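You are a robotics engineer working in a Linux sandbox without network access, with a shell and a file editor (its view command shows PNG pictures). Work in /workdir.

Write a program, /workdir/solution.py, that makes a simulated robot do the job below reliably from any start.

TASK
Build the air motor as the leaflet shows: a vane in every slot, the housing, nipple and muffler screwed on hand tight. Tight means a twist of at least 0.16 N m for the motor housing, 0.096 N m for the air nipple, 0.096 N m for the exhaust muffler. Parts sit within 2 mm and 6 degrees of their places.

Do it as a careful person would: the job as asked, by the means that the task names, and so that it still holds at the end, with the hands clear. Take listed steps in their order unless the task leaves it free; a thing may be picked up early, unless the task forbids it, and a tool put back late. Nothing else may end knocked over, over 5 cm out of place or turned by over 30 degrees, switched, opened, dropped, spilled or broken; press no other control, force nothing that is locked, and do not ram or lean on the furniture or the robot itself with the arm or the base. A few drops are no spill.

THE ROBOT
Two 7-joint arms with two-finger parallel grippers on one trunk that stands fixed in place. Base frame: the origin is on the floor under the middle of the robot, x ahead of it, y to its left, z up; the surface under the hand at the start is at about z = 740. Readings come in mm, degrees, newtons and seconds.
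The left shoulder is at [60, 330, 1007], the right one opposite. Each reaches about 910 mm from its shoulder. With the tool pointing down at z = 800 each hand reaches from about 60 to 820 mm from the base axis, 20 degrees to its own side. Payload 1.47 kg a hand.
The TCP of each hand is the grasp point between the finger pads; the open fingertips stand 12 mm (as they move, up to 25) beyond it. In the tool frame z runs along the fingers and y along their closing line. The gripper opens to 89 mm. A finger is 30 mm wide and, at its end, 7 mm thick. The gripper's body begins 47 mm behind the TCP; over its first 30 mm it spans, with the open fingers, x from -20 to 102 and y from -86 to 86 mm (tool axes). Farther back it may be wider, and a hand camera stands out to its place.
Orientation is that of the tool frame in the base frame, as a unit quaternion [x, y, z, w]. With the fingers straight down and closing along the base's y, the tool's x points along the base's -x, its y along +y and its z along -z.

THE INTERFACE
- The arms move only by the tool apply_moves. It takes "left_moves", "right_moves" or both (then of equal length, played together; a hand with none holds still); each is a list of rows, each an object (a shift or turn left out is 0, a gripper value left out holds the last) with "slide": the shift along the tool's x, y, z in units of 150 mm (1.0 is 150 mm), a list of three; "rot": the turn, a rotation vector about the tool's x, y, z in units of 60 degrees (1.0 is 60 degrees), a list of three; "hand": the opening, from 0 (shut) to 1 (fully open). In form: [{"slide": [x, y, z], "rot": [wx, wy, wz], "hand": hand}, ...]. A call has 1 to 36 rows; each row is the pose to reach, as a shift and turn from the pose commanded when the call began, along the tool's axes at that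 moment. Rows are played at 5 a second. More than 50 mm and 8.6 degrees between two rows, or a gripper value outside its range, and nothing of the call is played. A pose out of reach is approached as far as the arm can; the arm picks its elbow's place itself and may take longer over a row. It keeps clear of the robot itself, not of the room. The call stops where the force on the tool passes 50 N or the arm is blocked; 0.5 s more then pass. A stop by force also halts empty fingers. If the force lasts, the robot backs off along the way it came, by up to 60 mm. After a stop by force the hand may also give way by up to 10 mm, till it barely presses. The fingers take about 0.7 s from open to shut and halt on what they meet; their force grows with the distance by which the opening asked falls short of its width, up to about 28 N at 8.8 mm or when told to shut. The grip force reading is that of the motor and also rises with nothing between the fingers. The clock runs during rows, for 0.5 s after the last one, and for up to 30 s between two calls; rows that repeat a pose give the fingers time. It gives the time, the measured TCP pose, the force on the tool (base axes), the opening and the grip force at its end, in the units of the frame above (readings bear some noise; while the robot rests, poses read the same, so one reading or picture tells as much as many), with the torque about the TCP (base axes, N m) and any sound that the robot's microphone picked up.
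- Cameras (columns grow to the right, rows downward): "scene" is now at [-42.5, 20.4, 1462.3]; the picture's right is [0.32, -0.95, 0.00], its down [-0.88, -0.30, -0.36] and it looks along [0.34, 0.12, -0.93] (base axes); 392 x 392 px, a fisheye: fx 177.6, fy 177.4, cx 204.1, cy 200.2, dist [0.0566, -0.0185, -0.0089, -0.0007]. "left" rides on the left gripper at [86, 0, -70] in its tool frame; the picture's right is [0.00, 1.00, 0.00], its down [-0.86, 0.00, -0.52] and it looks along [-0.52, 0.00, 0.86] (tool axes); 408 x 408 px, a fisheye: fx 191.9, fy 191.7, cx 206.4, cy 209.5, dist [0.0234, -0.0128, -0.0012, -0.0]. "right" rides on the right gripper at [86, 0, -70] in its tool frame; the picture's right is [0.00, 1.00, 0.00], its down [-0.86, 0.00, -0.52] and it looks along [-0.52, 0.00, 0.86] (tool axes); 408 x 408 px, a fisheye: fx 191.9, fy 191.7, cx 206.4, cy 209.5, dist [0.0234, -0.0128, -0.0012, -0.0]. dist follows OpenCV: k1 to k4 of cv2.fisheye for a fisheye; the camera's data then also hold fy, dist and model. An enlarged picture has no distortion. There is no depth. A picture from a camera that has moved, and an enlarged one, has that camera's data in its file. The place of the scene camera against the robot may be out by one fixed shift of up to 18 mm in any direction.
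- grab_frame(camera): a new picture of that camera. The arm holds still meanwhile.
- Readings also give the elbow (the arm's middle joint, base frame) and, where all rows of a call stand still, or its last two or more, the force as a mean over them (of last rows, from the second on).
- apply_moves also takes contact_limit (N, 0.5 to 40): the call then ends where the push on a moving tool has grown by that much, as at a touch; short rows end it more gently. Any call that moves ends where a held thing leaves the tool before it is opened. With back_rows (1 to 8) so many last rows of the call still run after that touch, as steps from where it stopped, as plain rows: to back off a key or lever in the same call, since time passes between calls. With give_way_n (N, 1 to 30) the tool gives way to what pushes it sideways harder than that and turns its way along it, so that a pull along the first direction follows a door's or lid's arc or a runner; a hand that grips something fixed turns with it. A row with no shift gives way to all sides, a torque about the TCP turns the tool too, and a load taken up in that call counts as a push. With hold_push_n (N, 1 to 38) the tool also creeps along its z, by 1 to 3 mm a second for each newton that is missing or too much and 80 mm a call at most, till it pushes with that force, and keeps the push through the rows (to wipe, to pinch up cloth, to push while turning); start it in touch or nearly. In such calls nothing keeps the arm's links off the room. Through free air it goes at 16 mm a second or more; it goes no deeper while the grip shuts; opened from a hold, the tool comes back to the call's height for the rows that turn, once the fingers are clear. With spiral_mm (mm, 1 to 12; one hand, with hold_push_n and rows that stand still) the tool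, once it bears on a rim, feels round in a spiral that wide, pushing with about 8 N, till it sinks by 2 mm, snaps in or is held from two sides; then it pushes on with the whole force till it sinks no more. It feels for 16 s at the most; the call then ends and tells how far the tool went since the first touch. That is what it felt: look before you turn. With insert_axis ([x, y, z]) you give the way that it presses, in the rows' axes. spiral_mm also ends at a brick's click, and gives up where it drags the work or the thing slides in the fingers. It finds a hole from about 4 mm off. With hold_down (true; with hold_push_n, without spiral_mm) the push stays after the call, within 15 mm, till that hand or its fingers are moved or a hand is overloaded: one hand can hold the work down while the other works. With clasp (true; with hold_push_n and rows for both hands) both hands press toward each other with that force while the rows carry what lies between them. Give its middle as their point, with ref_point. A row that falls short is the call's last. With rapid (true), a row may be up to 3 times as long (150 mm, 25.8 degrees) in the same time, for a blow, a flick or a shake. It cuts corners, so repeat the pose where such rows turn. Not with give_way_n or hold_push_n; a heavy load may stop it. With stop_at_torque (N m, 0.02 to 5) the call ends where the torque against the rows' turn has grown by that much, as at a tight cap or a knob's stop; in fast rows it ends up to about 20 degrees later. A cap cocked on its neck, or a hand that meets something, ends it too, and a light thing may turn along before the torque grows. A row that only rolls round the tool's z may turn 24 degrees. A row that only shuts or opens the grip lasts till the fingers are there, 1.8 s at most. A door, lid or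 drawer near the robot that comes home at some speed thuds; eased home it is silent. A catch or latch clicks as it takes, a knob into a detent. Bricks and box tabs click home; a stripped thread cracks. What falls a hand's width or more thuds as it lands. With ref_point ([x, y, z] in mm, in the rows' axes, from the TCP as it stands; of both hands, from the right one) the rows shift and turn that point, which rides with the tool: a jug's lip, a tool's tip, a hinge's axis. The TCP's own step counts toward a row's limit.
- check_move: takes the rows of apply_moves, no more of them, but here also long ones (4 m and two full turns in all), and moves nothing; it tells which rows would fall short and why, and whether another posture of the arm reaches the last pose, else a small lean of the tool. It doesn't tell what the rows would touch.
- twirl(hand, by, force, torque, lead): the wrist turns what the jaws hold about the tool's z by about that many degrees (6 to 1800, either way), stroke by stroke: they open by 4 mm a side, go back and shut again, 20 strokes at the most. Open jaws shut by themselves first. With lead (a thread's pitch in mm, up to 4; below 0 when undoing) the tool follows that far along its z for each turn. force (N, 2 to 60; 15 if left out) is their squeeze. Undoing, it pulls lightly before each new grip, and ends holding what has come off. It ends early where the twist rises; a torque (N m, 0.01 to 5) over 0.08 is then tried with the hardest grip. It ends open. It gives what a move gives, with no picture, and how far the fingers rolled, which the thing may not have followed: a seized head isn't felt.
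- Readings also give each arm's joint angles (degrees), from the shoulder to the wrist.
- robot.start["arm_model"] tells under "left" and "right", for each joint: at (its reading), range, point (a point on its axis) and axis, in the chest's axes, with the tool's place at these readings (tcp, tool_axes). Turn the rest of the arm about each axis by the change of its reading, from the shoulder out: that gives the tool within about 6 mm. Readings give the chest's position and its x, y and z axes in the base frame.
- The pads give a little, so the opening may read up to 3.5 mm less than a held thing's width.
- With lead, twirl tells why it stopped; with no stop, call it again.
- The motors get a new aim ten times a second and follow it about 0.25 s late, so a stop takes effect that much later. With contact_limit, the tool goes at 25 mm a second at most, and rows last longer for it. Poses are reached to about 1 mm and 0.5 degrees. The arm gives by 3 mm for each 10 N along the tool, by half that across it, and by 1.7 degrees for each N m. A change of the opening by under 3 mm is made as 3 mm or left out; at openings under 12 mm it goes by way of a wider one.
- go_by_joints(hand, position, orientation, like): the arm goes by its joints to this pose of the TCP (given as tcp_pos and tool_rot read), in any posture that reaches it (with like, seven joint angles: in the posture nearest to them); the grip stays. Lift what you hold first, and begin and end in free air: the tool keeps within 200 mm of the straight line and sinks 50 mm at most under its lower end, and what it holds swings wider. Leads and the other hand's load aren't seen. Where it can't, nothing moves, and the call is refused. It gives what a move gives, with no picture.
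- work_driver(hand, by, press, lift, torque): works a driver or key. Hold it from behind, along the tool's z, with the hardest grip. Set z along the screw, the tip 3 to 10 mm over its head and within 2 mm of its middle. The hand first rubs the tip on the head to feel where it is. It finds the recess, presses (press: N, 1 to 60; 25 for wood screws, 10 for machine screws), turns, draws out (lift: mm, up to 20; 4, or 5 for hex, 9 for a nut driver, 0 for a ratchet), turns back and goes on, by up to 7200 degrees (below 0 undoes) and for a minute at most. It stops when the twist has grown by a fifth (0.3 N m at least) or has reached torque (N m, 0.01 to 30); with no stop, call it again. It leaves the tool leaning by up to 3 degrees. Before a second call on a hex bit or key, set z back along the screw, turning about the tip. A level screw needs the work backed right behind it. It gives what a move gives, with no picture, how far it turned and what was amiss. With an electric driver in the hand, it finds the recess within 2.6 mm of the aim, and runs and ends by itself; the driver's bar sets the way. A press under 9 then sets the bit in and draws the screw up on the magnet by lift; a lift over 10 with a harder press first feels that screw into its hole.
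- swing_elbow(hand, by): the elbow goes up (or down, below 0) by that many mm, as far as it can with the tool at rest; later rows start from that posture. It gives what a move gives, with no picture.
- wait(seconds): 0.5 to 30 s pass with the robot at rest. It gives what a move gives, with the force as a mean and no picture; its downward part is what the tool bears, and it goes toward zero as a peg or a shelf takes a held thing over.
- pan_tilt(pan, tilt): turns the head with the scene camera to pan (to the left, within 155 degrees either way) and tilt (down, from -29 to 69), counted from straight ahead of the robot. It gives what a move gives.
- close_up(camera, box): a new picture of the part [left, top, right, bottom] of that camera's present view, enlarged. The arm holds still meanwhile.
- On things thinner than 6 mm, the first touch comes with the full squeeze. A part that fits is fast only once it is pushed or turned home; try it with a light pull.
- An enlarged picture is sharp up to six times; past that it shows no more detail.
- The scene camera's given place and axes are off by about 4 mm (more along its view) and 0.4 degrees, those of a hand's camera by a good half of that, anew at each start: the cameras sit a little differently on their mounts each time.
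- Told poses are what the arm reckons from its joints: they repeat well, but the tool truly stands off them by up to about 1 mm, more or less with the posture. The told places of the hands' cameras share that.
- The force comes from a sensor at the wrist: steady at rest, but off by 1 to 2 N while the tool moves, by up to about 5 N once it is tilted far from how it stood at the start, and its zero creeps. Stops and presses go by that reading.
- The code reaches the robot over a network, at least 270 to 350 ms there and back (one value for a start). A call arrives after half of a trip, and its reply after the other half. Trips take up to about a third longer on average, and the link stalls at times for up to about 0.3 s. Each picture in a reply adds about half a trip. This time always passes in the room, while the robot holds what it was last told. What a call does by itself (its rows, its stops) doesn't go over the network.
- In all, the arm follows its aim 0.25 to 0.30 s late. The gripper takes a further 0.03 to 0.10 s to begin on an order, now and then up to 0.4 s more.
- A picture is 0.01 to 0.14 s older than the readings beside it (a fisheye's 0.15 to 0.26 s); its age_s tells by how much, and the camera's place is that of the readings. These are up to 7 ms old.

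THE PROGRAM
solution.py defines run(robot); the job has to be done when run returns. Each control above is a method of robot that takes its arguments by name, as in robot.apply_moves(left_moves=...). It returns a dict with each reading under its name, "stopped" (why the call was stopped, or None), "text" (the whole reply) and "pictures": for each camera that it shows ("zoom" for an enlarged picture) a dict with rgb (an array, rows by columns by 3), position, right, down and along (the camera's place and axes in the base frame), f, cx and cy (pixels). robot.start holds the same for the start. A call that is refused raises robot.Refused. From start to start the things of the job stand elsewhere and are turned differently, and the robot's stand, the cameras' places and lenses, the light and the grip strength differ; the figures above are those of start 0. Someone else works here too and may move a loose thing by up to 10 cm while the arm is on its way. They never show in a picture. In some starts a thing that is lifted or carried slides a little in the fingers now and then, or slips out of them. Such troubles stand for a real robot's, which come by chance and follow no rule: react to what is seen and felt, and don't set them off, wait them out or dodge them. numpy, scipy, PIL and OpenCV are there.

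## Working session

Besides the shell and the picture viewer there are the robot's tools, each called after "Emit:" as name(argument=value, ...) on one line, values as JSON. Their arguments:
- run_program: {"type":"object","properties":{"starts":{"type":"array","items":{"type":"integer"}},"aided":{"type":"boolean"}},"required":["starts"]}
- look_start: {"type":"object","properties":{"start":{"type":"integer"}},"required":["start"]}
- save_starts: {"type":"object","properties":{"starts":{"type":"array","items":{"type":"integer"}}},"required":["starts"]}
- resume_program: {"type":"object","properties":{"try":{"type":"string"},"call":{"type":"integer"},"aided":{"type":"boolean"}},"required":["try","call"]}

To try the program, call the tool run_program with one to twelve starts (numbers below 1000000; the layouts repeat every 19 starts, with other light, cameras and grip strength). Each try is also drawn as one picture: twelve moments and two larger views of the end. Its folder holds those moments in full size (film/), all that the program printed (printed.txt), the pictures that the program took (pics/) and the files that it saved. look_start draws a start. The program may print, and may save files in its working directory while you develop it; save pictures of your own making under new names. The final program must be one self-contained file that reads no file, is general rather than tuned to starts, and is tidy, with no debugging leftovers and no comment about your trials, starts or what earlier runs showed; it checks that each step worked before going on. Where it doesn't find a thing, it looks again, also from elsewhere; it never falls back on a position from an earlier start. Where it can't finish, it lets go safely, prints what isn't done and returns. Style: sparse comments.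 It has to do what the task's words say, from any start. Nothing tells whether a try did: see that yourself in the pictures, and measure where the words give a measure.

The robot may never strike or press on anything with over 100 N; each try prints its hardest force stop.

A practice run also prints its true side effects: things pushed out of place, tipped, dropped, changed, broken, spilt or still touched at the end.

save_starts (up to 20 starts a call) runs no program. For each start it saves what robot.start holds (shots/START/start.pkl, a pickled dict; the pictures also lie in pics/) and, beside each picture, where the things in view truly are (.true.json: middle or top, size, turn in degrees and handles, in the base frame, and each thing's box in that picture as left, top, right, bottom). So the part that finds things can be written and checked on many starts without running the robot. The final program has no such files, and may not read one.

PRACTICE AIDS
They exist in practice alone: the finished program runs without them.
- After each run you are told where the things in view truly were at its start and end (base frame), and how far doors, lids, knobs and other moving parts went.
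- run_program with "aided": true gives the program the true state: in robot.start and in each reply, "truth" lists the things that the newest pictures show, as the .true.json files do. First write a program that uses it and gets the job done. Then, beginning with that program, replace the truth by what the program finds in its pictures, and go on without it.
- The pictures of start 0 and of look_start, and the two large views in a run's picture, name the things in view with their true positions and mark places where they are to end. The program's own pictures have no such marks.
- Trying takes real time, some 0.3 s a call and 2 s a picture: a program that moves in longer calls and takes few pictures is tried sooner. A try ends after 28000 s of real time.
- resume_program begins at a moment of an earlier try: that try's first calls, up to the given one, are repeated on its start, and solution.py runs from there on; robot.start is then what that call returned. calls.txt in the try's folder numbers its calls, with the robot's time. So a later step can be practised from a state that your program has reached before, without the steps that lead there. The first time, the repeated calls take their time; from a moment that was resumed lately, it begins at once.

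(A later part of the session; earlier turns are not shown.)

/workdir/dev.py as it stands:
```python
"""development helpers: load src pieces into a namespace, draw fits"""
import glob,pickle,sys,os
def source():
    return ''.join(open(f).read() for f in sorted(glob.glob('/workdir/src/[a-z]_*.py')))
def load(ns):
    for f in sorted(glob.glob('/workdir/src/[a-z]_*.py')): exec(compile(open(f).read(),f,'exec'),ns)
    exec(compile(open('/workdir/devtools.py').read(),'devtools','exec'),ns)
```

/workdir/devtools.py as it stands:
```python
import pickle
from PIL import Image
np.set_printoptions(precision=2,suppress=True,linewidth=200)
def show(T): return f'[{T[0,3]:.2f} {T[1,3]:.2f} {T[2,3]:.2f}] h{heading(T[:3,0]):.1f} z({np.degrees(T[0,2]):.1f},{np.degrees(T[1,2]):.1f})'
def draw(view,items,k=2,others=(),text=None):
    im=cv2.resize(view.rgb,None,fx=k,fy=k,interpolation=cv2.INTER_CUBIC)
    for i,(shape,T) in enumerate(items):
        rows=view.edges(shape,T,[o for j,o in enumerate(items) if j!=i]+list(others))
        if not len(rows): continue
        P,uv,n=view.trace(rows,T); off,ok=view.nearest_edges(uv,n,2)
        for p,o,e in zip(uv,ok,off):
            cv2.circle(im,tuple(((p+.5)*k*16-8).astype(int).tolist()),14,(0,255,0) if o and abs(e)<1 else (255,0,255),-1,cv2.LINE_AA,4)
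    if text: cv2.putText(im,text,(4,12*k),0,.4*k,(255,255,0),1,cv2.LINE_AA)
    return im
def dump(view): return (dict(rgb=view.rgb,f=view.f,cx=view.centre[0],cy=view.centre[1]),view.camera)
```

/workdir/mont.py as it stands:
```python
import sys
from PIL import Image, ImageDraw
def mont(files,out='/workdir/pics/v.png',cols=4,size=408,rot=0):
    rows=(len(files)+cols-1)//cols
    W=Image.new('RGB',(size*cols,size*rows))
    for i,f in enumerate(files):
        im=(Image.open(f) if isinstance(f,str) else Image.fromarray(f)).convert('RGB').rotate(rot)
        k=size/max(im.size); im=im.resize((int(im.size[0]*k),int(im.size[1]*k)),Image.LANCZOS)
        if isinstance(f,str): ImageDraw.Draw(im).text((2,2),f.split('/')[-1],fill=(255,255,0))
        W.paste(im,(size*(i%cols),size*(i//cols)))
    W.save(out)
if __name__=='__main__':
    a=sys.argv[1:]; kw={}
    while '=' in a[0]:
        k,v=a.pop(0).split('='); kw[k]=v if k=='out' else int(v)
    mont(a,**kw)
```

Emit:
run_program(starts=[0,1,2,3,4,5,6,7,8,9,10,11])

```text
start 0: the program ran to its end; ended at 32 s after 18 calls; force stops 0; side effects: none; picture: runs/008_start0/film.png
truly, at the start (base frame, mm): motor bearing middle [680.0, -233.0, 768.0], turned -90.0 degrees; motor bearing middle [680.0, -289.0, 768.0], turned -90.0 degrees; cylinder liner middle [516.0, 429.0, 758.0], turned -164.0 degrees; slotted rotor middle [559.0, -49.0, 780.0], turned -48.0 degrees; rotor vane middle [560.0, 315.0, 762.0], turned 0.0 degrees; rotor vane middle [560.0, 279.0, 762.0], turned 0.0 degrees; rotor vane middle [560.0, 243.0, 762.0], turned 0.0 degrees; rotor vane middle [560.0, 207.0, 762.0], turned 0.0 degrees; rotor vane middle [560.0, 171.0, 762.0], turned 0.0 degrees; rotor vane middle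 [560.0, 135.0, 762.0], turned 0.0 degrees; end plate middle [765.0, 365.0, 747.0], turned 85.0 degrees; motor housing middle [468.0, -106.0, 774.0], turned 153.0 degrees; air nipple middle [545.0, -195.0, 748.0], turned 137.0 degrees; exhaust muffler middle [571.0, -130.0, 748.0], turned -61.0 degrees; motor manifold middle [670.0, -20.0, 777.0], turned -90.0 degrees
truly, at the end (base frame, mm): motor bearing middle [680.0, -233.0, 768.0], turned -90.0 degrees; motor bearing middle [680.0, -289.0, 768.0], turned -90.0 degrees; cylinder liner middle [516.0, 429.0, 758.0], turned -164.0 degrees; slotted rotor middle [559.0, -49.0, 780.0], turned -48.0 degrees; end plate middle [765.0, 365.0, 747.0], turned 85.0 degrees; motor housing middle [468.0, -106.0, 774.0], turned 153.0 degrees; air nipple middle [545.0, -195.0, 748.0], turned 137.0 degrees; exhaust muffler middle [571.0, -130.0, 748.0], turned -61.0 degrees; filter lid middle [545.0, 650.0, 754.0], turned -90.0 degrees; filter element middle [545.0, 730.0, 751.0], turned -90.0 degrees
0 31.3

start 1: the program ran to its end; ended at 29 s after 18 calls; force stops 0; side effects: none; picture: runs/008_start1/film.png
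truly, at the start (base frame, mm): motor bearing middle [530.0, -283.0, 768.0], turned -90.0 degrees; motor bearing middle [530.0, -339.0, 768.0], turned -90.0 degrees; cylinder liner middle [427.0, -8.0, 758.0], turned 149.0 degrees; slotted rotor middle [333.0, -131.0, 780.0], turned 38.0 degrees; rotor vane middle [410.0, 265.0, 762.0], turned 0.0 degrees; rotor vane middle [410.0, 229.0, 762.0], turned 0.0 degrees; rotor vane middle [410.0, 193.0, 762.0], turned 0.0 degrees; rotor vane middle [410.0, 157.0, 762.0], turned 0.0 degrees; rotor vane middle [410.0, 121.0, 762.0], turned 0.0 degrees; rotor vane middle [410.0, 85.0, 762.0], turned 0.0 degrees; end plate middle [531.0, 238.0, 747.0], turned 132.0 degrees; motor housing middle [389.0, -261.0, 774.0], turned -3.0 degrees; air nipple middle [436.0, -85.0, 748.0], turned 57.0 degrees; exhaust muffler middle [484.0, -347.0, 748.0], turned 143.0 degrees; motor leaflet middle [699.0, 182.0, 873.0], turned -87.0 degrees; motor manifold middle [520.0, -70.0, 777.0], turned -90.0 degrees
truly, at the end (base frame, mm): motor bearing middle [530.0, -283.0, 768.0], turned -90.0 degrees; motor bearing middle [530.0, -339.0, 768.0], turned -90.0 degrees; cylinder liner middle [427.0, -8.0, 758.0], turned 149.0 degrees; slotted rotor middle [333.0, -131.0, 780.0], turned 38.0 degrees; rotor vane middle [410.0, 265.0, 762.0], turned 0.0 degrees; rotor vane middle [410.0, 229.0, 762.0], turned 0.0 degrees; end plate middle [531.0, 238.0, 747.0], turned 132.0 degrees; motor housing middle [389.0, -261.0, 774.0], turned -3.0 degrees; air nipple middle [436.0, -85.0, 748.0], turned 57.0 degrees; exhaust muffler middle [484.0, -347.0, 748.0], turned 143.0 degrees; filter lid middle [395.0, 600.0, 754.0], turned -90.0 degrees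; oil dipstick middle [535.0, 582.0, 785.0], turned -90.0 degrees; filter element middle [395.0, 680.0, 751.0], turned -90.0 degrees; acorn nut middle [465.0, 635.0, 750.0], turned -90.0 degrees; acorn nut middle [465.0, 685.0, 750.0], turned -90.0 degrees; stud washer middle [535.0, 685.0, 760.0], turned -90.0 degrees
1 28.4

start 2: the program ran to its end; ended at 28 s after 18 calls; force stops 0; side effects: none; picture: runs/008_start2/film.png
truly, at the start (base frame, mm): motor bearing middle [630.0, -233.0, 768.0], turned -90.0 degrees; motor bearing middle [630.0, -289.0, 768.0], turned -90.0 degrees; cylinder liner middle [431.0, 308.0, 758.0], turned 63.0 degrees; slotted rotor middle [442.0, 25.0, 780.0], turned 180.0 degrees; rotor vane middle [510.0, 315.0, 762.0], turned 0.0 degrees; rotor vane middle [510.0, 279.0, 762.0], turned 0.0 degrees; rotor vane middle [510.0, 243.0, 762.0], turned 0.0 degrees; rotor vane middle [510.0, 207.0, 762.0], turned 0.0 degrees; rotor vane middle [510.0, 171.0, 762.0], turned 0.0 degrees; rotor vane middle [510.0, 135.0, 762.0], turned 0.0 degrees; end plate middle [619.0, 297.0, 747.0], turned 34.0 degrees; motor housing middle [473.0, -138.0, 774.0], turned 133.0 degrees; air nipple middle [582.0, -253.0, 748.0], turned -35.0 degrees; exhaust muffler middle [486.0, -225.0, 748.0], turned -12.0 degrees; motor manifold middle [620.0, -20.0, 777.0], turned -90.0 degrees
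truly, at the end (base frame, mm): motor bearing middle [630.0, -233.0, 768.0], turned -90.0 degrees; motor bearing middle [630.0, -289.0, 768.0], turned -90.0 degrees; cylinder liner middle [431.0, 308.0, 758.0], turned 63.0 degrees; slotted rotor middle [442.0, 25.0, 780.0], turned 180.0 degrees; end plate middle [619.0, 297.0, 747.0], turned 34.0 degrees; motor housing middle [473.0, -138.0, 774.0], turned 133.0 degrees; air nipple middle [582.0, -253.0, 748.0], turned -35.0 degrees; exhaust muffler middle [486.0, -225.0, 748.0], turned -12.0 degrees; filter lid middle [495.0, 650.0, 754.0], turned -90.0 degrees; filter element middle [495.0, 730.0, 751.0], turned -90.0 degrees; oil dipstick middle [635.0, 632.0, 785.0], turned -90.0 degrees; acorn nut middle [565.0, 685.0, 750.0], turned -90.0 degrees
2 28.2

start 3: the program ran to its end; ended at 32 s after 18 calls; force stops 0; side effects: none; picture: runs/008_start3/film.png
truly, at the start (base frame, mm): motor bearing middle [730.0, -283.0, 768.0], turned -90.0 degrees; motor bearing middle [730.0, -339.0, 768.0], turned -90.0 degrees; cylinder liner middle [626.0, -14.0, 758.0], turned -176.0 degrees; slotted rotor middle [536.0, -60.0, 780.0], turned -59.0 degrees; rotor vane middle [610.0, 265.0, 762.0], turned 0.0 degrees; end plate middle [758.0, 258.0, 747.0], turned 46.0 degrees; motor housing middle [528.0, -198.0, 774.0], turned -121.0 degrees; air nipple middle [755.0, -181.0, 750.0], turned -97.0 degrees; exhaust muffler middle [631.0, -191.0, 748.0], turned 71.0 degrees
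truly, at the end (base frame, mm): motor bearing middle [730.0, -283.0, 768.0], turned -90.0 degrees; motor bearing middle [730.0, -339.0, 768.0], turned -90.0 degrees; cylinder liner middle [626.0, -14.0, 758.0], turned -176.0 degrees; slotted rotor middle [536.0, -60.0, 780.0], turned -59.0 degrees; end plate middle [758.0, 258.0, 747.0], turned 46.0 degrees; motor housing middle [528.0, -198.0, 774.0], turned -121.0 degrees; air nipple middle [755.0, -181.0, 750.0], turned -97.0 degrees; exhaust muffler middle [631.0, -191.0, 748.0], turned 71.0 degrees; filter lid middle [595.0, 600.0, 754.0], turned -90.0 degrees; filter element middle [595.0, 680.0, 751.0], turned -90.0 degrees
3 32.0

start 4: the program ran to its end; ended at 29 s after 18 calls; force stops 0; side effects: none; picture: runs/008_start4/film.png
truly, at the start (base frame, mm): motor bearing middle [580.0, -83.0, 768.0], turned -90.0 degrees; motor bearing middle [580.0, -139.0, 768.0], turned -90.0 degrees; cylinder liner middle [557.0, 321.0, 758.0], turned -62.0 degrees; slotted rotor middle [474.0, 108.0, 780.0], turned 149.0 degrees; rotor vane middle [460.0, 465.0, 762.0], turned 0.0 degrees; rotor vane middle [460.0, 429.0, 762.0], turned 0.0 degrees; rotor vane middle [460.0, 393.0, 762.0], turned 0.0 degrees; rotor vane middle [460.0, 357.0, 762.0], turned 0.0 degrees; rotor vane middle [460.0, 321.0, 762.0], turned 0.0 degrees; rotor vane middle [460.0, 285.0, 762.0], turned 0.0 degrees; end plate middle [382.0, 450.0, 747.0], turned -101.0 degrees; motor housing middle [469.0, -142.0, 774.0], turned 86.0 degrees; air nipple middle [397.0, -305.0, 748.0], turned 28.0 degrees; exhaust muffler middle [427.0, 1.0, 748.0], turned -96.0 degrees; motor manifold middle [570.0, 130.0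, 777.0], turned -90.0 degrees; fuse leaflet middle [776.0, -90.0, 873.0], turned 90.0 degrees
truly, at the end (base frame, mm): motor bearing middle [580.0, -83.0, 768.0], turned -90.0 degrees; motor bearing middle [580.0, -139.0, 768.0], turned -90.0 degrees; cylinder liner middle [557.0, 321.0, 758.0], turned -62.0 degrees; slotted rotor middle [474.0, 108.0, 780.0], turned 149.0 degrees; end plate middle [382.0, 450.0, 747.0], turned -101.0 degrees; motor housing middle [469.0, -142.0, 774.0], turned 86.0 degrees; air nipple middle [397.0, -305.0, 748.0], turned 28.0 degrees; exhaust muffler middle [427.0, 1.0, 748.0], turned -96.0 degrees; filter lid middle [445.0, 800.0, 754.0], turned -90.0 degrees
4 28.5

start 5: the program ran to its end; ended at 30 s after 18 calls; force stops 0; side effects: none; picture: runs/008_start5/film.png
truly, at the start (base frame, mm): motor bearing middle [580.0, -83.0, 768.0], turned -90.0 degrees; motor bearing middle [580.0, -139.0, 768.0], turned -90.0 degrees; cylinder liner middle [575.0, 322.0, 758.0], turned 114.0 degrees; slotted rotor middle [456.0, 78.0, 780.0], turned -16.0 degrees; rotor vane middle [460.0, 465.0, 762.0], turned 0.0 degrees; rotor vane middle [460.0, 429.0, 762.0], turned 0.0 degrees; rotor vane middle [460.0, 393.0, 762.0], turned 0.0 degrees; rotor vane middle [460.0, 357.0, 762.0], turned 0.0 degrees; rotor vane middle [460.0, 321.0, 762.0], turned 0.0 degrees; rotor vane middle [460.0, 285.0, 762.0], turned 0.0 degrees; end plate middle [461.0, 195.0, 747.0], turned -152.0 degrees; motor housing middle [424.0, -8.0, 774.0], turned -172.0 degrees; air nipple middle [410.0, -141.0, 748.0], turned 177.0 degrees; exhaust muffler middle [488.0, -83.0, 748.0], turned 1.0 degrees; motor manifold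 middle [570.0, 130.0, 777.0], turned -90.0 degrees; fuse leaflet middle [776.0, -90.0, 873.0], turned 90.0 degrees
truly, at the end (base frame, mm): motor bearing middle [580.0, -83.0, 768.0], turned -90.0 degrees; motor bearing middle [580.0, -139.0, 768.0], turned -90.0 degrees; cylinder liner middle [575.0, 322.0, 758.0], turned 114.0 degrees; slotted rotor middle [456.0, 78.0, 780.0], turned -16.0 degrees; end plate middle [461.0, 195.0, 747.0], turned -152.0 degrees; motor housing middle [424.0, -8.0, 774.0], turned -172.0 degrees; air nipple middle [410.0, -141.0, 748.0], turned 177.0 degrees; exhaust muffler middle [488.0, -83.0, 748.0], turned 1.0 degrees; filter lid middle [445.0, 800.0, 754.0], turned -90.0 degrees
5 30.1

start 6: the program ran to its end; ended at 31 s after 18 calls; force stops 0; side effects: none; picture: runs/008_start6/film.png
truly, at the start (base frame, mm): motor bearing middle [580.0, -183.0, 768.0], turned -90.0 degrees; motor bearing middle [580.0, -239.0, 768.0], turned -90.0 degrees; cylinder liner middle [376.0, 255.0, 758.0], turned 8.0 degrees; slotted rotor middle [493.0, -354.0, 780.0], turned 168.0 degrees; rotor vane middle [460.0, 365.0, 762.0], turned 0.0 degrees; rotor vane middle [460.0, 329.0, 762.0], turned 0.0 degrees; rotor vane middle [460.0, 293.0, 762.0], turned 0.0 degrees; rotor vane middle [460.0, 257.0, 762.0], turned 0.0 degrees; rotor vane middle [460.0, 221.0, 762.0], turned 0.0 degrees; rotor vane middle [460.0, 185.0, 762.0], turned 0.0 degrees; end plate middle [608.0, 179.0, 747.0], turned 160.0 degrees; motor housing middle [443.0, 43.0, 774.0], turned 91.0 degrees; air nipple middle [485.0, -38.0, 748.0], turned -92.0 degrees; exhaust muffler middle [490.0, -262.0, 748.0], turned -165.0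 degrees; motor manifold middle [570.0, 30.0, 777.0], turned -90.0 degrees; motor leaflet middle [815.0, 274.0, 873.0], turned -106.0 degrees
truly, at the end (base frame, mm): motor bearing middle [580.0, -183.0, 768.0], turned -90.0 degrees; motor bearing middle [580.0, -239.0, 768.0], turned -90.0 degrees; cylinder liner middle [376.0, 255.0, 758.0], turned 8.0 degrees; slotted rotor middle [493.0, -354.0, 780.0], turned 168.0 degrees; rotor vane middle [460.0, 365.0, 762.0], turned 0.0 degrees; rotor vane middle [460.0, 329.0, 762.0], turned 0.0 degrees; end plate middle [608.0, 179.0, 747.0], turned 160.0 degrees; motor housing middle [443.0, 43.0, 774.0], turned 91.0 degrees; air nipple middle [485.0, -38.0, 748.0], turned -92.0 degrees; exhaust muffler middle [490.0, -262.0, 748.0], turned -165.0 degrees; filter lid middle [445.0, 700.0, 754.0], turned -90.0 degrees; oil dipstick middle [585.0, 682.0, 785.0], turned -90.0 degrees; acorn nut middle [515.0, 735.0, 750.0], turned -90.0 degrees; filter element middle [445.0, 780.0, 751.0], turned -90.0 degrees
6 30.5

start 7: the program ran to its end; ended at 34 s after 18 calls; force stops 0; side effects: none; picture: runs/008_start7/film.png
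truly, at the start (base frame, mm): motor bearing middle [630.0, -83.0, 768.0], turned -90.0 degrees; motor bearing middle [630.0, -139.0, 768.0], turned -90.0 degrees; cylinder liner middle [484.0, 209.0, 758.0], turned 22.0 degrees; slotted rotor middle [520.0, -127.0, 780.0], turned -143.0 degrees; rotor vane middle [510.0, 465.0, 762.0], turned 0.0 degrees; rotor vane middle [510.0, 429.0, 762.0], turned 0.0 degrees; rotor vane middle [510.0, 393.0, 762.0], turned 0.0 degrees; rotor vane middle [510.0, 357.0, 762.0], turned 0.0 degrees; rotor vane middle [510.0, 321.0, 762.0], turned 0.0 degrees; rotor vane middle [510.0, 285.0, 762.0], turned 0.0 degrees; end plate middle [608.0, 387.0, 747.0], turned 147.0 degrees; motor housing middle [520.0, -19.0, 774.0], turned -11.0 degrees; air nipple middle [520.0, 54.0, 748.0], turned -61.0 degrees; exhaust muffler middle [424.0, 110.0, 748.0], turned -148.0 degrees; motor manifold middle [620.0, 130.0, 777.0], turned -90.0 degrees; motor leaflet middle [860.0, 348.0, 873.0], turned -92.0 degrees
truly, at the end (base frame, mm): motor bearing middle [630.0, -83.0, 768.0], turned -90.0 degrees; motor bearing middle [630.0, -139.0, 768.0], turned -90.0 degrees; cylinder liner middle [484.0, 209.0, 758.0], turned 22.0 degrees; slotted rotor middle [520.0, -127.0, 780.0], turned -143.0 degrees; end plate middle [608.0, 387.0, 747.0], turned 147.0 degrees; motor housing middle [520.0, -19.0, 774.0], turned -11.0 degrees; air nipple middle [520.0, 54.0, 748.0], turned -61.0 degrees; exhaust muffler middle [424.0, 110.0, 748.0], turned -148.0 degrees
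7 33.6

start 8: the program ran to its end; ended at 27 s after 18 calls; force stops 0; side effects: none; picture: runs/008_start8/film.png
truly, at the start (base frame, mm): motor bearing middle [530.0, -183.0, 768.0], turned -90.0 degrees; motor bearing middle [530.0, -239.0, 768.0], turned -90.0 degrees; cylinder liner middle [400.0, 82.0, 758.0], turned 161.0 degrees; slotted rotor middle [463.0, -401.0, 780.0], turned -23.0 degrees; rotor vane middle [410.0, 365.0, 762.0], turned 0.0 degrees; rotor vane middle [410.0, 329.0, 762.0], turned 0.0 degrees; rotor vane middle [410.0, 293.0, 762.0], turned 0.0 degrees; rotor vane middle [410.0, 257.0, 762.0], turned 0.0 degrees; rotor vane middle [410.0, 221.0, 762.0], turned 0.0 degrees; rotor vane middle [410.0, 185.0, 762.0], turned 0.0 degrees; end plate middle [524.0, 392.0, 747.0], turned -101.0 degrees; motor housing middle [357.0, -31.0, 774.0], turned -127.0 degrees; air nipple middle [358.0, -123.0, 748.0], turned -52.0 degrees; exhaust muffler middle [414.0, -228.0, 748.0], turned -55.0 degrees; motor manifold middle [520.0, 30.0, 777.0], turned -90.0 degrees; fuse leaflet middle [726.0, -190.0, 873.0], turned 90.0 degrees
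truly, at the end (base frame, mm): motor bearing middle [530.0, -183.0, 768.0], turned -90.0 degrees; motor bearing middle [530.0, -239.0, 768.0], turned -90.0 degrees; cylinder liner middle [400.0, 82.0, 758.0], turned 161.0 degrees; slotted rotor middle [463.0, -401.0, 780.0], turned -23.0 degrees; rotor vane middle [410.0, 365.0, 762.0], turned 0.0 degrees; rotor vane middle [410.0, 329.0, 762.0], turned 0.0 degrees; rotor vane middle [410.0, 293.0, 762.0], turned 0.0 degrees; rotor vane middle [410.0, 257.0, 762.0], turned 0.0 degrees; rotor vane middle [410.0, 221.0, 762.0], turned 0.0 degrees; end plate middle [524.0, 392.0, 747.0], turned -101.0 degrees; motor housing middle [357.0, -31.0, 774.0], turned -127.0 degrees; air nipple middle [358.0, -123.0, 748.0], turned -52.0 degrees; exhaust muffler middle [414.0, -228.0, 748.0], turned -55.0 degrees; filter lid middle [395.0, 700.0, 754.0], turned -90.0 degrees; oil dipstick middle [535.0, 682.0, 785.0], turned -90.0 degrees; acorn nut middle [465.0, 735.0, 750.0], turned -90.0 degrees
8 27.1

start 9: the program ran to its end; ended at 28 s after 18 calls; force stops 0; side effects: none; picture: runs/008_start9/film.png
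truly, at the start (base frame, mm): motor bearing middle [630.0, -283.0, 768.0], turned -90.0 degrees; motor bearing middle [630.0, -339.0, 768.0], turned -90.0 degrees; cylinder liner middle [443.0, -133.0, 758.0], turned 24.0 degrees; slotted rotor middle [528.0, -15.0, 780.0], turned -84.0 degrees; rotor vane middle [510.0, 265.0, 762.0], turned 0.0 degrees; rotor vane middle [510.0, 229.0, 762.0], turned 0.0 degrees; rotor vane middle [510.0, 193.0, 762.0], turned 0.0 degrees; rotor vane middle [510.0, 157.0, 762.0], turned 0.0 degrees; rotor vane middle [510.0, 121.0, 762.0], turned 0.0 degrees; end plate middle [585.0, 191.0, 747.0], turned -4.0 degrees; motor housing middle [492.0, -434.0, 774.0], turned -136.0 degrees; air nipple middle [538.0, -305.0, 748.0], turned -164.0 degrees; exhaust muffler middle [680.0, -346.0, 748.0], turned -125.0 degrees; motor manifold middle [620.0, -70.0, 777.0], turned -90.0 degrees
truly, at the end (base frame, mm): motor bearing middle [630.0, -283.0, 768.0], turned -90.0 degrees; motor bearing middle [630.0, -339.0, 768.0], turned -90.0 degrees; cylinder liner middle [443.0, -133.0, 758.0], turned 24.0 degrees; slotted rotor middle [528.0, -15.0, 780.0], turned -84.0 degrees; end plate middle [585.0, 191.0, 747.0], turned -4.0 degrees; motor housing middle [492.0, -434.0, 774.0], turned -136.0 degrees; air nipple middle [538.0, -305.0, 748.0], turned -164.0 degrees; exhaust muffler middle [680.0, -346.0, 748.0], turned -125.0 degrees; filter lid middle [495.0, 600.0, 754.0], turned -90.0 degrees; filter element middle [495.0, 680.0, 751.0], turned -90.0 degrees; acorn nut middle [565.0, 635.0, 750.0], turned -90.0 degrees; oil dipstick middle [635.0, 582.0, 785.0], turned -90.0 degrees; acorn nut middle [565.0, 685.0, 750.0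], turned -90.0 degrees
9 27.8

start 10: the program ran to its end; ended at 32 s after 18 calls; force stops 0; side effects: none; picture: runs/008_start10/film.png
truly, at the start (base frame, mm): motor bearing middle [680.0, -83.0, 768.0], turned -90.0 degrees; motor bearing middle [680.0, -139.0, 768.0], turned -90.0 degrees; cylinder liner middle [572.0, 70.0, 758.0], turned 46.0 degrees; slotted rotor middle [624.0, -232.0, 778.0], turned 22.0 degrees; rotor vane middle [560.0, 465.0, 762.0], turned 0.0 degrees; rotor vane middle [560.0, 429.0, 762.0], turned 0.0 degrees; rotor vane middle [560.0, 393.0, 762.0], turned 0.0 degrees; rotor vane middle [560.0, 357.0, 762.0], turned 0.0 degrees; rotor vane middle [560.0, 321.0, 762.0], turned 0.0 degrees; rotor vane middle [560.0, 285.0, 762.0], turned 0.0 degrees; end plate middle [483.0, 190.0, 747.0], turned -170.0 degrees; motor housing middle [492.0, -141.0, 774.0], turned -80.0 degrees; air nipple middle [603.0, -123.0, 748.0], turned -63.0 degrees; exhaust muffler middle [581.0, -35.0, 748.0], turned -51.0 degrees
truly, at the end (base frame, mm): motor bearing middle [680.0, -83.0, 768.0], turned -90.0 degrees; motor bearing middle [680.0, -139.0, 768.0], turned -90.0 degrees; cylinder liner middle [572.0, 70.0, 758.0], turned 46.0 degrees; slotted rotor middle [624.0, -232.0, 778.0], turned 22.0 degrees; end plate middle [483.0, 190.0, 747.0], turned -170.0 degrees; motor housing middle [492.0, -141.0, 774.0], turned -80.0 degrees; air nipple middle [603.0, -123.0, 748.0], turned -63.0 degrees; exhaust muffler middle [581.0, -35.0, 748.0], turned -51.0 degrees
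10 32.0

start 11: the program ran to its end; ended at 31 s after 18 calls; force stops 0; side effects: none; picture: runs/008_start11/film.png
truly, at the start (base frame, mm): motor bearing middle [580.0, -133.0, 768.0], turned -90.0 degrees; motor bearing middle [580.0, -189.0, 768.0], turned -90.0 degrees; cylinder liner middle [373.0, 310.0, 758.0], turned -142.0 degrees; slotted rotor middle [464.0, -292.0, 780.0], turned 69.0 degrees; rotor vane middle [460.0, 415.0, 762.0], turned 0.0 degrees; rotor vane middle [460.0, 379.0, 762.0], turned 0.0 degrees; rotor vane middle [460.0, 343.0, 762.0], turned 0.0 degrees; rotor vane middle [460.0, 307.0, 762.0], turned 0.0 degrees; rotor vane middle [460.0, 271.0, 762.0], turned 0.0 degrees; rotor vane middle [460.0, 235.0, 762.0], turned 0.0 degrees; end plate middle [631.0, 251.0, 747.0], turned 96.0 degrees; motor housing middle [409.0, 80.0, 774.0], turned -23.0 degrees; air nipple middle [499.0, 30.0, 748.0], turned -95.0 degrees; exhaust muffler middle [415.0, -99.0, 748.0], turned 32.0 degrees; motor manifold middle [570.0, 80.0, 777.0], turned -90.0 degrees; fuse leaflet middle [776.0, -140.0, 873.0], turned 90.0 degrees
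truly, at the end (base frame, mm): motor bearing middle [580.0, -133.0, 768.0], turned -90.0 degrees; motor bearing middle [580.0, -189.0, 768.0], turned -90.0 degrees; cylinder liner middle [373.0, 310.0, 758.0], turned -142.0 degrees; slotted rotor middle [464.0, -292.0, 780.0], turned 69.0 degrees; rotor vane middle [460.0, 415.0, 762.0], turned 0.0 degrees; rotor vane middle [460.0, 379.0, 762.0], turned 0.0 degrees; rotor vane middle [460.0, 343.0, 762.0], turned 0.0 degrees; end plate middle [631.0, 251.0, 747.0], turned 96.0 degrees; motor housing middle [409.0, 80.0, 774.0], turned -23.0 degrees; air nipple middle [499.0, 30.0, 748.0], turned -95.0 degrees; exhaust muffler middle [415.0, -99.0, 748.0], turned 32.0 degrees; filter lid middle [445.0, 750.0, 754.0], turned -90.0 degrees; oil dipstick middle [585.0, 732.0, 785.0], turned -90.0 degrees
11 30.4
```

```bash
ls /workdir/runs
```

```text
002_start1
003_start1
004_start1
005_start1
006_start1
007_start1
008_start0
008_start1
008_start10
008_start11
008_start2
008_start3
008_start4
008_start5
008_start6
008_start7
008_start8
008_start9
```

Emit:
run_program(starts=[12,13,14,15,16,17,18])

```text
start 12: the program ran to its end; ended at 30 s after 18 calls; force stops 0; side effects: none; picture: runs/009_start12/film.png
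truly, at the start (base frame, mm): motor bearing middle [530.0, -233.0, 768.0], turned -90.0 degrees; motor bearing middle [530.0, -289.0, 768.0], turned -90.0 degrees; cylinder liner middle [424.0, 29.0, 758.0], turned 91.0 degrees; slotted rotor middle [414.0, -119.0, 780.0], turned 90.0 degrees; rotor vane middle [410.0, 315.0, 762.0], turned 0.0 degrees; rotor vane middle [410.0, 279.0, 762.0], turned 0.0 degrees; rotor vane middle [410.0, 243.0, 762.0], turned 0.0 degrees; rotor vane middle [410.0, 207.0, 762.0], turned 0.0 degrees; rotor vane middle [410.0, 171.0, 762.0], turned 0.0 degrees; rotor vane middle [410.0, 135.0, 762.0], turned 0.0 degrees; end plate middle [382.0, 384.0, 747.0], turned 131.0 degrees; motor housing middle [349.0, -372.0, 774.0], turned 118.0 degrees; air nipple middle [435.0, -459.0, 748.0], turned -67.0 degrees; exhaust muffler middle [377.0, -272.0, 748.0], turned 89.0 degrees; motor manifold middle [520.0, -20.0, 777.0], turned -90.0 degrees; fuse leaflet middle [726.0, -240.0, 873.0], turned 90.0 degrees
truly, at the end (base frame, mm): motor bearing middle [530.0, -233.0, 768.0], turned -90.0 degrees; motor bearing middle [530.0, -289.0, 768.0], turned -90.0 degrees; cylinder liner middle [424.0, 29.0, 758.0], turned 91.0 degrees; slotted rotor middle [414.0, -119.0, 780.0], turned 90.0 degrees; rotor vane middle [410.0, 315.0, 762.0], turned 0.0 degrees; rotor vane middle [410.0, 279.0, 762.0], turned 0.0 degrees; rotor vane middle [410.0, 243.0, 762.0], turned 0.0 degrees; end plate middle [382.0, 384.0, 747.0], turned 131.0 degrees; motor housing middle [349.0, -372.0, 774.0], turned 118.0 degrees; air nipple middle [435.0, -459.0, 748.0], turned -67.0 degrees; exhaust muffler middle [377.0, -272.0, 748.0], turned 89.0 degrees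; filter lid middle [395.0, 650.0, 754.0], turned -90.0 degrees; oil dipstick middle [535.0, 632.0, 785.0], turned -90.0 degrees; acorn nut middle [465.0, 685.0, 750.0], turned -90.0 degrees; filter element middle [395.0, 730.0, 751.0], turned -90.0 degrees; acorn nut middle [465.0, 735.0, 750.0], turned -90.0 degrees
12 29.4

start 13: the program ran to its end; ended at 29 s after 18 calls; force stops 0; side effects: none; picture: runs/009_start13/film.png
truly, at the start (base frame, mm): motor bearing middle [630.0, -183.0, 768.0], turned -90.0 degrees; motor bearing middle [630.0, -239.0, 768.0], turned -90.0 degrees; cylinder liner middle [627.0, 205.0, 758.0], turned -91.0 degrees; slotted rotor middle [485.0, -112.0, 780.0], turned 2.0 degrees; rotor vane middle [510.0, 365.0, 762.0], turned 0.0 degrees; rotor vane middle [510.0, 329.0, 762.0], turned 0.0 degrees; rotor vane middle [510.0, 293.0, 762.0], turned 0.0 degrees; rotor vane middle [510.0, 257.0, 762.0], turned 0.0 degrees; rotor vane middle [510.0, 221.0, 762.0], turned 0.0 degrees; rotor vane middle [510.0, 185.0, 762.0], turned 0.0 degrees; end plate middle [615.0, 395.0, 747.0], turned 74.0 degrees; motor housing middle [493.0, 73.0, 774.0], turned -140.0 degrees; air nipple middle [537.0, -193.0, 748.0], turned -162.0 degrees; exhaust muffler middle [653.0, -420.0, 748.0], turned 143.0 degrees; motor manifold middle [620.0, 30.0, 777.0], turned -90.0 degrees
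truly, at the end (base frame, mm): motor bearing middle [630.0, -183.0, 768.0], turned -90.0 degrees; motor bearing middle [630.0, -239.0, 768.0], turned -90.0 degrees; cylinder liner middle [627.0, 205.0, 758.0], turned -91.0 degrees; slotted rotor middle [485.0, -112.0, 780.0], turned 2.0 degrees; end plate middle [615.0, 395.0, 747.0], turned 74.0 degrees; motor housing middle [493.0, 73.0, 774.0], turned -140.0 degrees; air nipple middle [537.0, -193.0, 748.0], turned -162.0 degrees; exhaust muffler middle [653.0, -420.0, 748.0], turned 143.0 degrees; filter lid middle [495.0, 700.0, 754.0], turned -90.0 degrees
13 28.5

start 14: the program ran to its end; ended at 29 s after 18 calls; force stops 0; side effects: none; picture: runs/009_start14/film.png
truly, at the start (base frame, mm): motor bearing middle [530.0, -133.0, 768.0], turned -90.0 degrees; motor bearing middle [530.0, -189.0, 768.0], turned -90.0 degrees; cylinder liner middle [330.0, 344.0, 758.0], turned -21.0 degrees; slotted rotor middle [476.0, -66.0, 780.0], turned -107.0 degrees; rotor vane middle [410.0, 415.0, 762.0], turned 0.0 degrees; rotor vane middle [410.0, 379.0, 762.0], turned 0.0 degrees; rotor vane middle [410.0, 343.0, 762.0], turned 0.0 degrees; rotor vane middle [410.0, 307.0, 762.0], turned 0.0 degrees; rotor vane middle [410.0, 271.0, 762.0], turned 0.0 degrees; rotor vane middle [410.0, 235.0, 762.0], turned 0.0 degrees; end plate middle [359.0, 481.0, 747.0], turned 91.0 degrees; motor housing middle [382.0, 32.0, 774.0], turned 170.0 degrees; air nipple middle [381.0, -139.0, 748.0], turned 6.0 degrees; exhaust muffler middle [390.0, -73.0, 748.0], turned 122.0 degrees; motor manifold middle [520.0, 80.0, 777.0], turned -90.0 degrees; fuse leaflet middle [726.0, -140.0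, 873.0], turned 90.0 degrees
truly, at the end (base frame, mm): motor bearing middle [530.0, -133.0, 768.0], turned -90.0 degrees; motor bearing middle [530.0, -189.0, 768.0], turned -90.0 degrees; cylinder liner middle [330.0, 344.0, 758.0], turned -21.0 degrees; slotted rotor middle [476.0, -66.0, 780.0], turned -107.0 degrees; rotor vane middle [410.0, 415.0, 762.0], turned 0.0 degrees; rotor vane middle [410.0, 379.0, 762.0], turned 0.0 degrees; end plate middle [359.0, 481.0, 747.0], turned 91.0 degrees; motor housing middle [382.0, 32.0, 774.0], turned 170.0 degrees; air nipple middle [381.0, -139.0, 748.0], turned 6.0 degrees; exhaust muffler middle [390.0, -73.0, 748.0], turned 122.0 degrees; filter lid middle [395.0, 750.0, 754.0], turned -90.0 degrees; oil dipstick middle [535.0, 732.0, 785.0], turned -90.0 degrees; motor leaflet middle [712.0, 372.0, 873.0], turned -82.0 degrees; acorn nut middle [465.0, 785.0, 750.0], turned -90.0 degrees
14 28.4

start 15: the program ran to its end; ended at 31 s after 18 calls; force stops 0; side effects: none; picture: runs/009_start15/film.png
truly, at the start (base frame, mm): motor bearing middle [630.0, -133.0, 768.0], turned -90.0 degrees; motor bearing middle [630.0, -189.0, 768.0], turned -90.0 degrees; cylinder liner middle [569.0, 508.0, 758.0], turned -2.0 degrees; slotted rotor middle [499.0, -6.0, 780.0], turned -41.0 degrees; rotor vane middle [510.0, 415.0, 762.0], turned 0.0 degrees; rotor vane middle [510.0, 379.0, 762.0], turned 0.0 degrees; rotor vane middle [510.0, 343.0, 762.0], turned 0.0 degrees; rotor vane middle [510.0, 307.0, 762.0], turned 0.0 degrees; rotor vane middle [510.0, 271.0, 762.0], turned 0.0 degrees; rotor vane middle [510.0, 235.0, 762.0], turned 0.0 degrees; end plate middle [450.0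, 128.0, 747.0], turned -140.0 degrees; motor housing middle [505.0, -270.0, 774.0], turned -179.0 degrees; air nipple middle [566.0, -318.0, 748.0], turned 4.0 degrees; exhaust muffler middle [699.0, -145.0, 748.0], turned -3.0 degrees; motor manifold middle [620.0, 80.0, 777.0], turned -90.0 degrees
truly, at the end (base frame, mm): motor bearing middle [630.0, -133.0, 768.0], turned -90.0 degrees; motor bearing middle [630.0, -189.0, 768.0], turned -90.0 degrees; cylinder liner middle [569.0, 508.0, 758.0], turned -2.0 degrees; slotted rotor middle [499.0, -6.0, 780.0], turned -41.0 degrees; rotor vane middle [510.0, 415.0, 762.0], turned 0.0 degrees; rotor vane middle [510.0, 379.0, 762.0], turned 0.0 degrees; rotor vane middle [510.0, 343.0, 762.0], turned 0.0 degrees; end plate middle [450.0, 128.0, 747.0], turned -140.0 degrees; motor housing middle [505.0, -270.0, 774.0], turned -179.0 degrees; air nipple middle [566.0, -318.0, 748.0], turned 4.0 degrees; exhaust muffler middle [699.0, -145.0, 748.0], turned -3.0 degrees; filter lid middle [495.0, 750.0, 754.0], turned -90.0 degrees
15 30.8

start 16: the program ran to its end; ended at 29 s after 18 calls; force stops 0; side effects: none; picture: runs/009_start16/film.png
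truly, at the start (base frame, mm): motor bearing middle [530.0, -133.0, 768.0], turned -90.0 degrees; motor bearing middle [530.0, -189.0, 768.0], turned -90.0 degrees; cylinder liner middle [318.0, 320.0, 758.0], turned 69.0 degrees; slotted rotor middle [428.0, -270.0, 780.0], turned -34.0 degrees; rotor vane middle [410.0, 415.0, 762.0], turned 0.0 degrees; rotor vane middle [410.0, 379.0, 762.0], turned 0.0 degrees; rotor vane middle [410.0, 343.0, 762.0], turned 0.0 degrees; rotor vane middle [410.0, 307.0, 762.0], turned 0.0 degrees; rotor vane middle [410.0, 271.0, 762.0], turned 0.0 degrees; rotor vane middle [410.0, 235.0, 762.0], turned 0.0 degrees; end plate middle [362.0, 153.0, 747.0], turned 45.0 degrees; motor housing middle [436.0, -166.0, 774.0], turned 79.0 degrees; air nipple middle [586.0, -268.0, 748.0], turned -33.0 degrees; exhaust muffler middle [549.0, -347.0, 748.0], turned 83.0 degrees; motor manifold middle [520.0, 80.0, 777.0], turned -90.0 degrees; motor leaflet middle [707.0, 371.0, 873.0], turned -81.0 degrees
truly, at the end (base frame, mm): motor bearing middle [530.0, -133.0, 768.0], turned -90.0 degrees; motor bearing middle [530.0, -189.0, 768.0], turned -90.0 degrees; cylinder liner middle [318.0, 320.0, 758.0], turned 69.0 degrees; slotted rotor middle [428.0, -270.0, 780.0], turned -34.0 degrees; rotor vane middle [410.0, 415.0, 762.0], turned 0.0 degrees; rotor vane middle [410.0, 379.0, 762.0], turned 0.0 degrees; rotor vane middle [410.0, 343.0, 762.0], turned 0.0 degrees; rotor vane middle [410.0, 307.0, 762.0], turned 0.0 degrees; end plate middle [362.0, 153.0, 747.0], turned 45.0 degrees; motor housing middle [436.0, -166.0, 774.0], turned 79.0 degrees; air nipple middle [586.0, -268.0, 748.0], turned -33.0 degrees; exhaust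 muffler middle [549.0, -347.0, 748.0], turned 83.0 degrees; filter lid middle [395.0, 750.0, 754.0], turned -90.0 degrees; oil dipstick middle [535.0, 732.0, 785.0], turned -90.0 degrees; motor leaflet middle [707.0, 371.0, 873.0], turned -81.0 degrees
16 29.2

start 17: the program ran to its end; ended at 28 s after 18 calls; force stops 0; side effects: none; picture: runs/009_start17/film.png
truly, at the start (base frame, mm): motor bearing middle [630.0, -233.0, 768.0], turned -90.0 degrees; motor bearing middle [630.0, -289.0, 768.0], turned -90.0 degrees; cylinder liner middle [402.0, 129.0, 758.0], turned -47.0 degrees; slotted rotor middle [448.0, -9.0, 780.0], turned 164.0 degrees; rotor vane middle [510.0, 315.0, 762.0], turned 0.0 degrees; rotor vane middle [510.0, 279.0, 762.0], turned 0.0 degrees; rotor vane middle [510.0, 243.0, 762.0], turned 0.0 degrees; rotor vane middle [510.0, 207.0, 762.0], turned 0.0 degrees; rotor vane middle [510.0, 171.0, 762.0], turned 0.0 degrees; rotor vane middle [510.0, 135.0, 762.0], turned 0.0 degrees; end plate middle [651.0, 323.0, 747.0], turned 25.0 degrees; motor housing middle [515.0, -136.0, 774.0], turned -158.0 degrees; air nipple middle [503.0, -281.0, 748.0], turned -169.0 degrees; exhaust muffler middle [417.0, -299.0, 748.0], turned 52.0 degrees; motor manifold middle [620.0, -20.0, 777.0], turned -90.0 degrees; fuse leaflet middle [826.0, -240.0, 873.0], turned 90.0 degrees
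truly, at the end (base frame, mm): motor bearing middle [630.0, -233.0, 768.0], turned -90.0 degrees; motor bearing middle [630.0, -289.0, 768.0], turned -90.0 degrees; cylinder liner middle [402.0, 129.0, 758.0], turned -47.0 degrees; slotted rotor middle [448.0, -9.0, 780.0], turned 164.0 degrees; end plate middle [651.0, 323.0, 747.0], turned 25.0 degrees; motor housing middle [515.0, -136.0, 774.0], turned -158.0 degrees; air nipple middle [503.0, -281.0, 748.0], turned -169.0 degrees; exhaust muffler middle [417.0, -299.0, 748.0], turned 52.0 degrees; filter lid middle [495.0, 650.0, 754.0], turned -90.0 degrees; filter element middle [495.0, 730.0, 751.0], turned -90.0 degrees; oil dipstick middle [635.0, 632.0, 785.0], turned -90.0 degrees; acorn nut middle [565.0, 685.0, 750.0], turned -90.0 degrees
17 27.6

start 18: the program ran to its end; ended at 32 s after 18 calls; force stops 0; side effects: none; picture: runs/009_start18/film.png
truly, at the start (base frame, mm): motor bearing middle [680.0, -133.0, 768.0], turned -90.0 degrees; motor bearing middle [680.0, -189.0, 768.0], turned -90.0 degrees; cylinder liner middle [651.0, 326.0, 758.0], turned -3.0 degrees; slotted rotor middle [622.0, -285.0, 780.0], turned 60.0 degrees; rotor vane middle [560.0, 415.0, 762.0], turned 0.0 degrees; rotor vane middle [560.0, 379.0, 762.0], turned 0.0 degrees; end plate middle [574.0, 106.0, 747.0], turned -48.0 degrees; motor housing middle [555.0, -79.0, 774.0], turned -21.0 degrees; air nipple middle [541.0, -157.0, 748.0], turned 110.0 degrees; exhaust muffler middle [692.0, -335.0, 748.0], turned 153.0 degrees; motor manifold middle [670.0, 80.0, 777.0], turned -90.0 degrees
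truly, at the end (base frame, mm): motor bearing middle [680.0, -133.0, 768.0], turned -90.0 degrees; motor bearing middle [680.0, -189.0, 768.0], turned -90.0 degrees; cylinder liner middle [651.0, 326.0, 758.0], turned -3.0 degrees; slotted rotor middle [622.0, -285.0, 780.0], turned 60.0 degrees; rotor vane middle [560.0, 415.0, 762.0], turned 0.0 degrees; rotor vane middle [560.0, 379.0, 762.0], turned 0.0 degrees; end plate middle [574.0, 106.0, 747.0], turned -48.0 degrees; motor housing middle [555.0, -79.0, 774.0], turned -21.0 degrees; air nipple middle [541.0, -157.0, 748.0], turned 110.0 degrees; exhaust muffler middle [692.0, -335.0, 748.0], turned 153.0 degrees
18 32.3
```

```bash
cd /workdir && cat > t2.py <<'E'
import dev; dev.load(globals())
from mont import mont
import glob
def data(s): return pickle.load(open(glob.glob(f'runs/00[89]_start{s}/data.pkl')[0],'rb'))[1]
if __name__=='__main__':
    ims=[]
    for s in (0,1,3,10,16):
        ims+=[x[2][0]['rgb'] for x in data(s) if x[0]!='finger']
    mont(ims,cols=5,size=380)
    for x in data(0): print(x[0],x[2][0]['f'],x[2][0]['cx'],x[2][0]['cy'])
E
python3 t2.py
```

```text
first 212.7 297.7 300.1
finger 702.2 550.4 -59.7
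finger 710.4 -137.8 -61.6
survey 218.2 220.6 323.4
survey 219.5 220.6 321.5
finger 702.2 550.4 -59.7
finger 710.4 -137.8 -61.6
survey 219.7 189.2 321.2
survey 219.7 189.2 321.2
```

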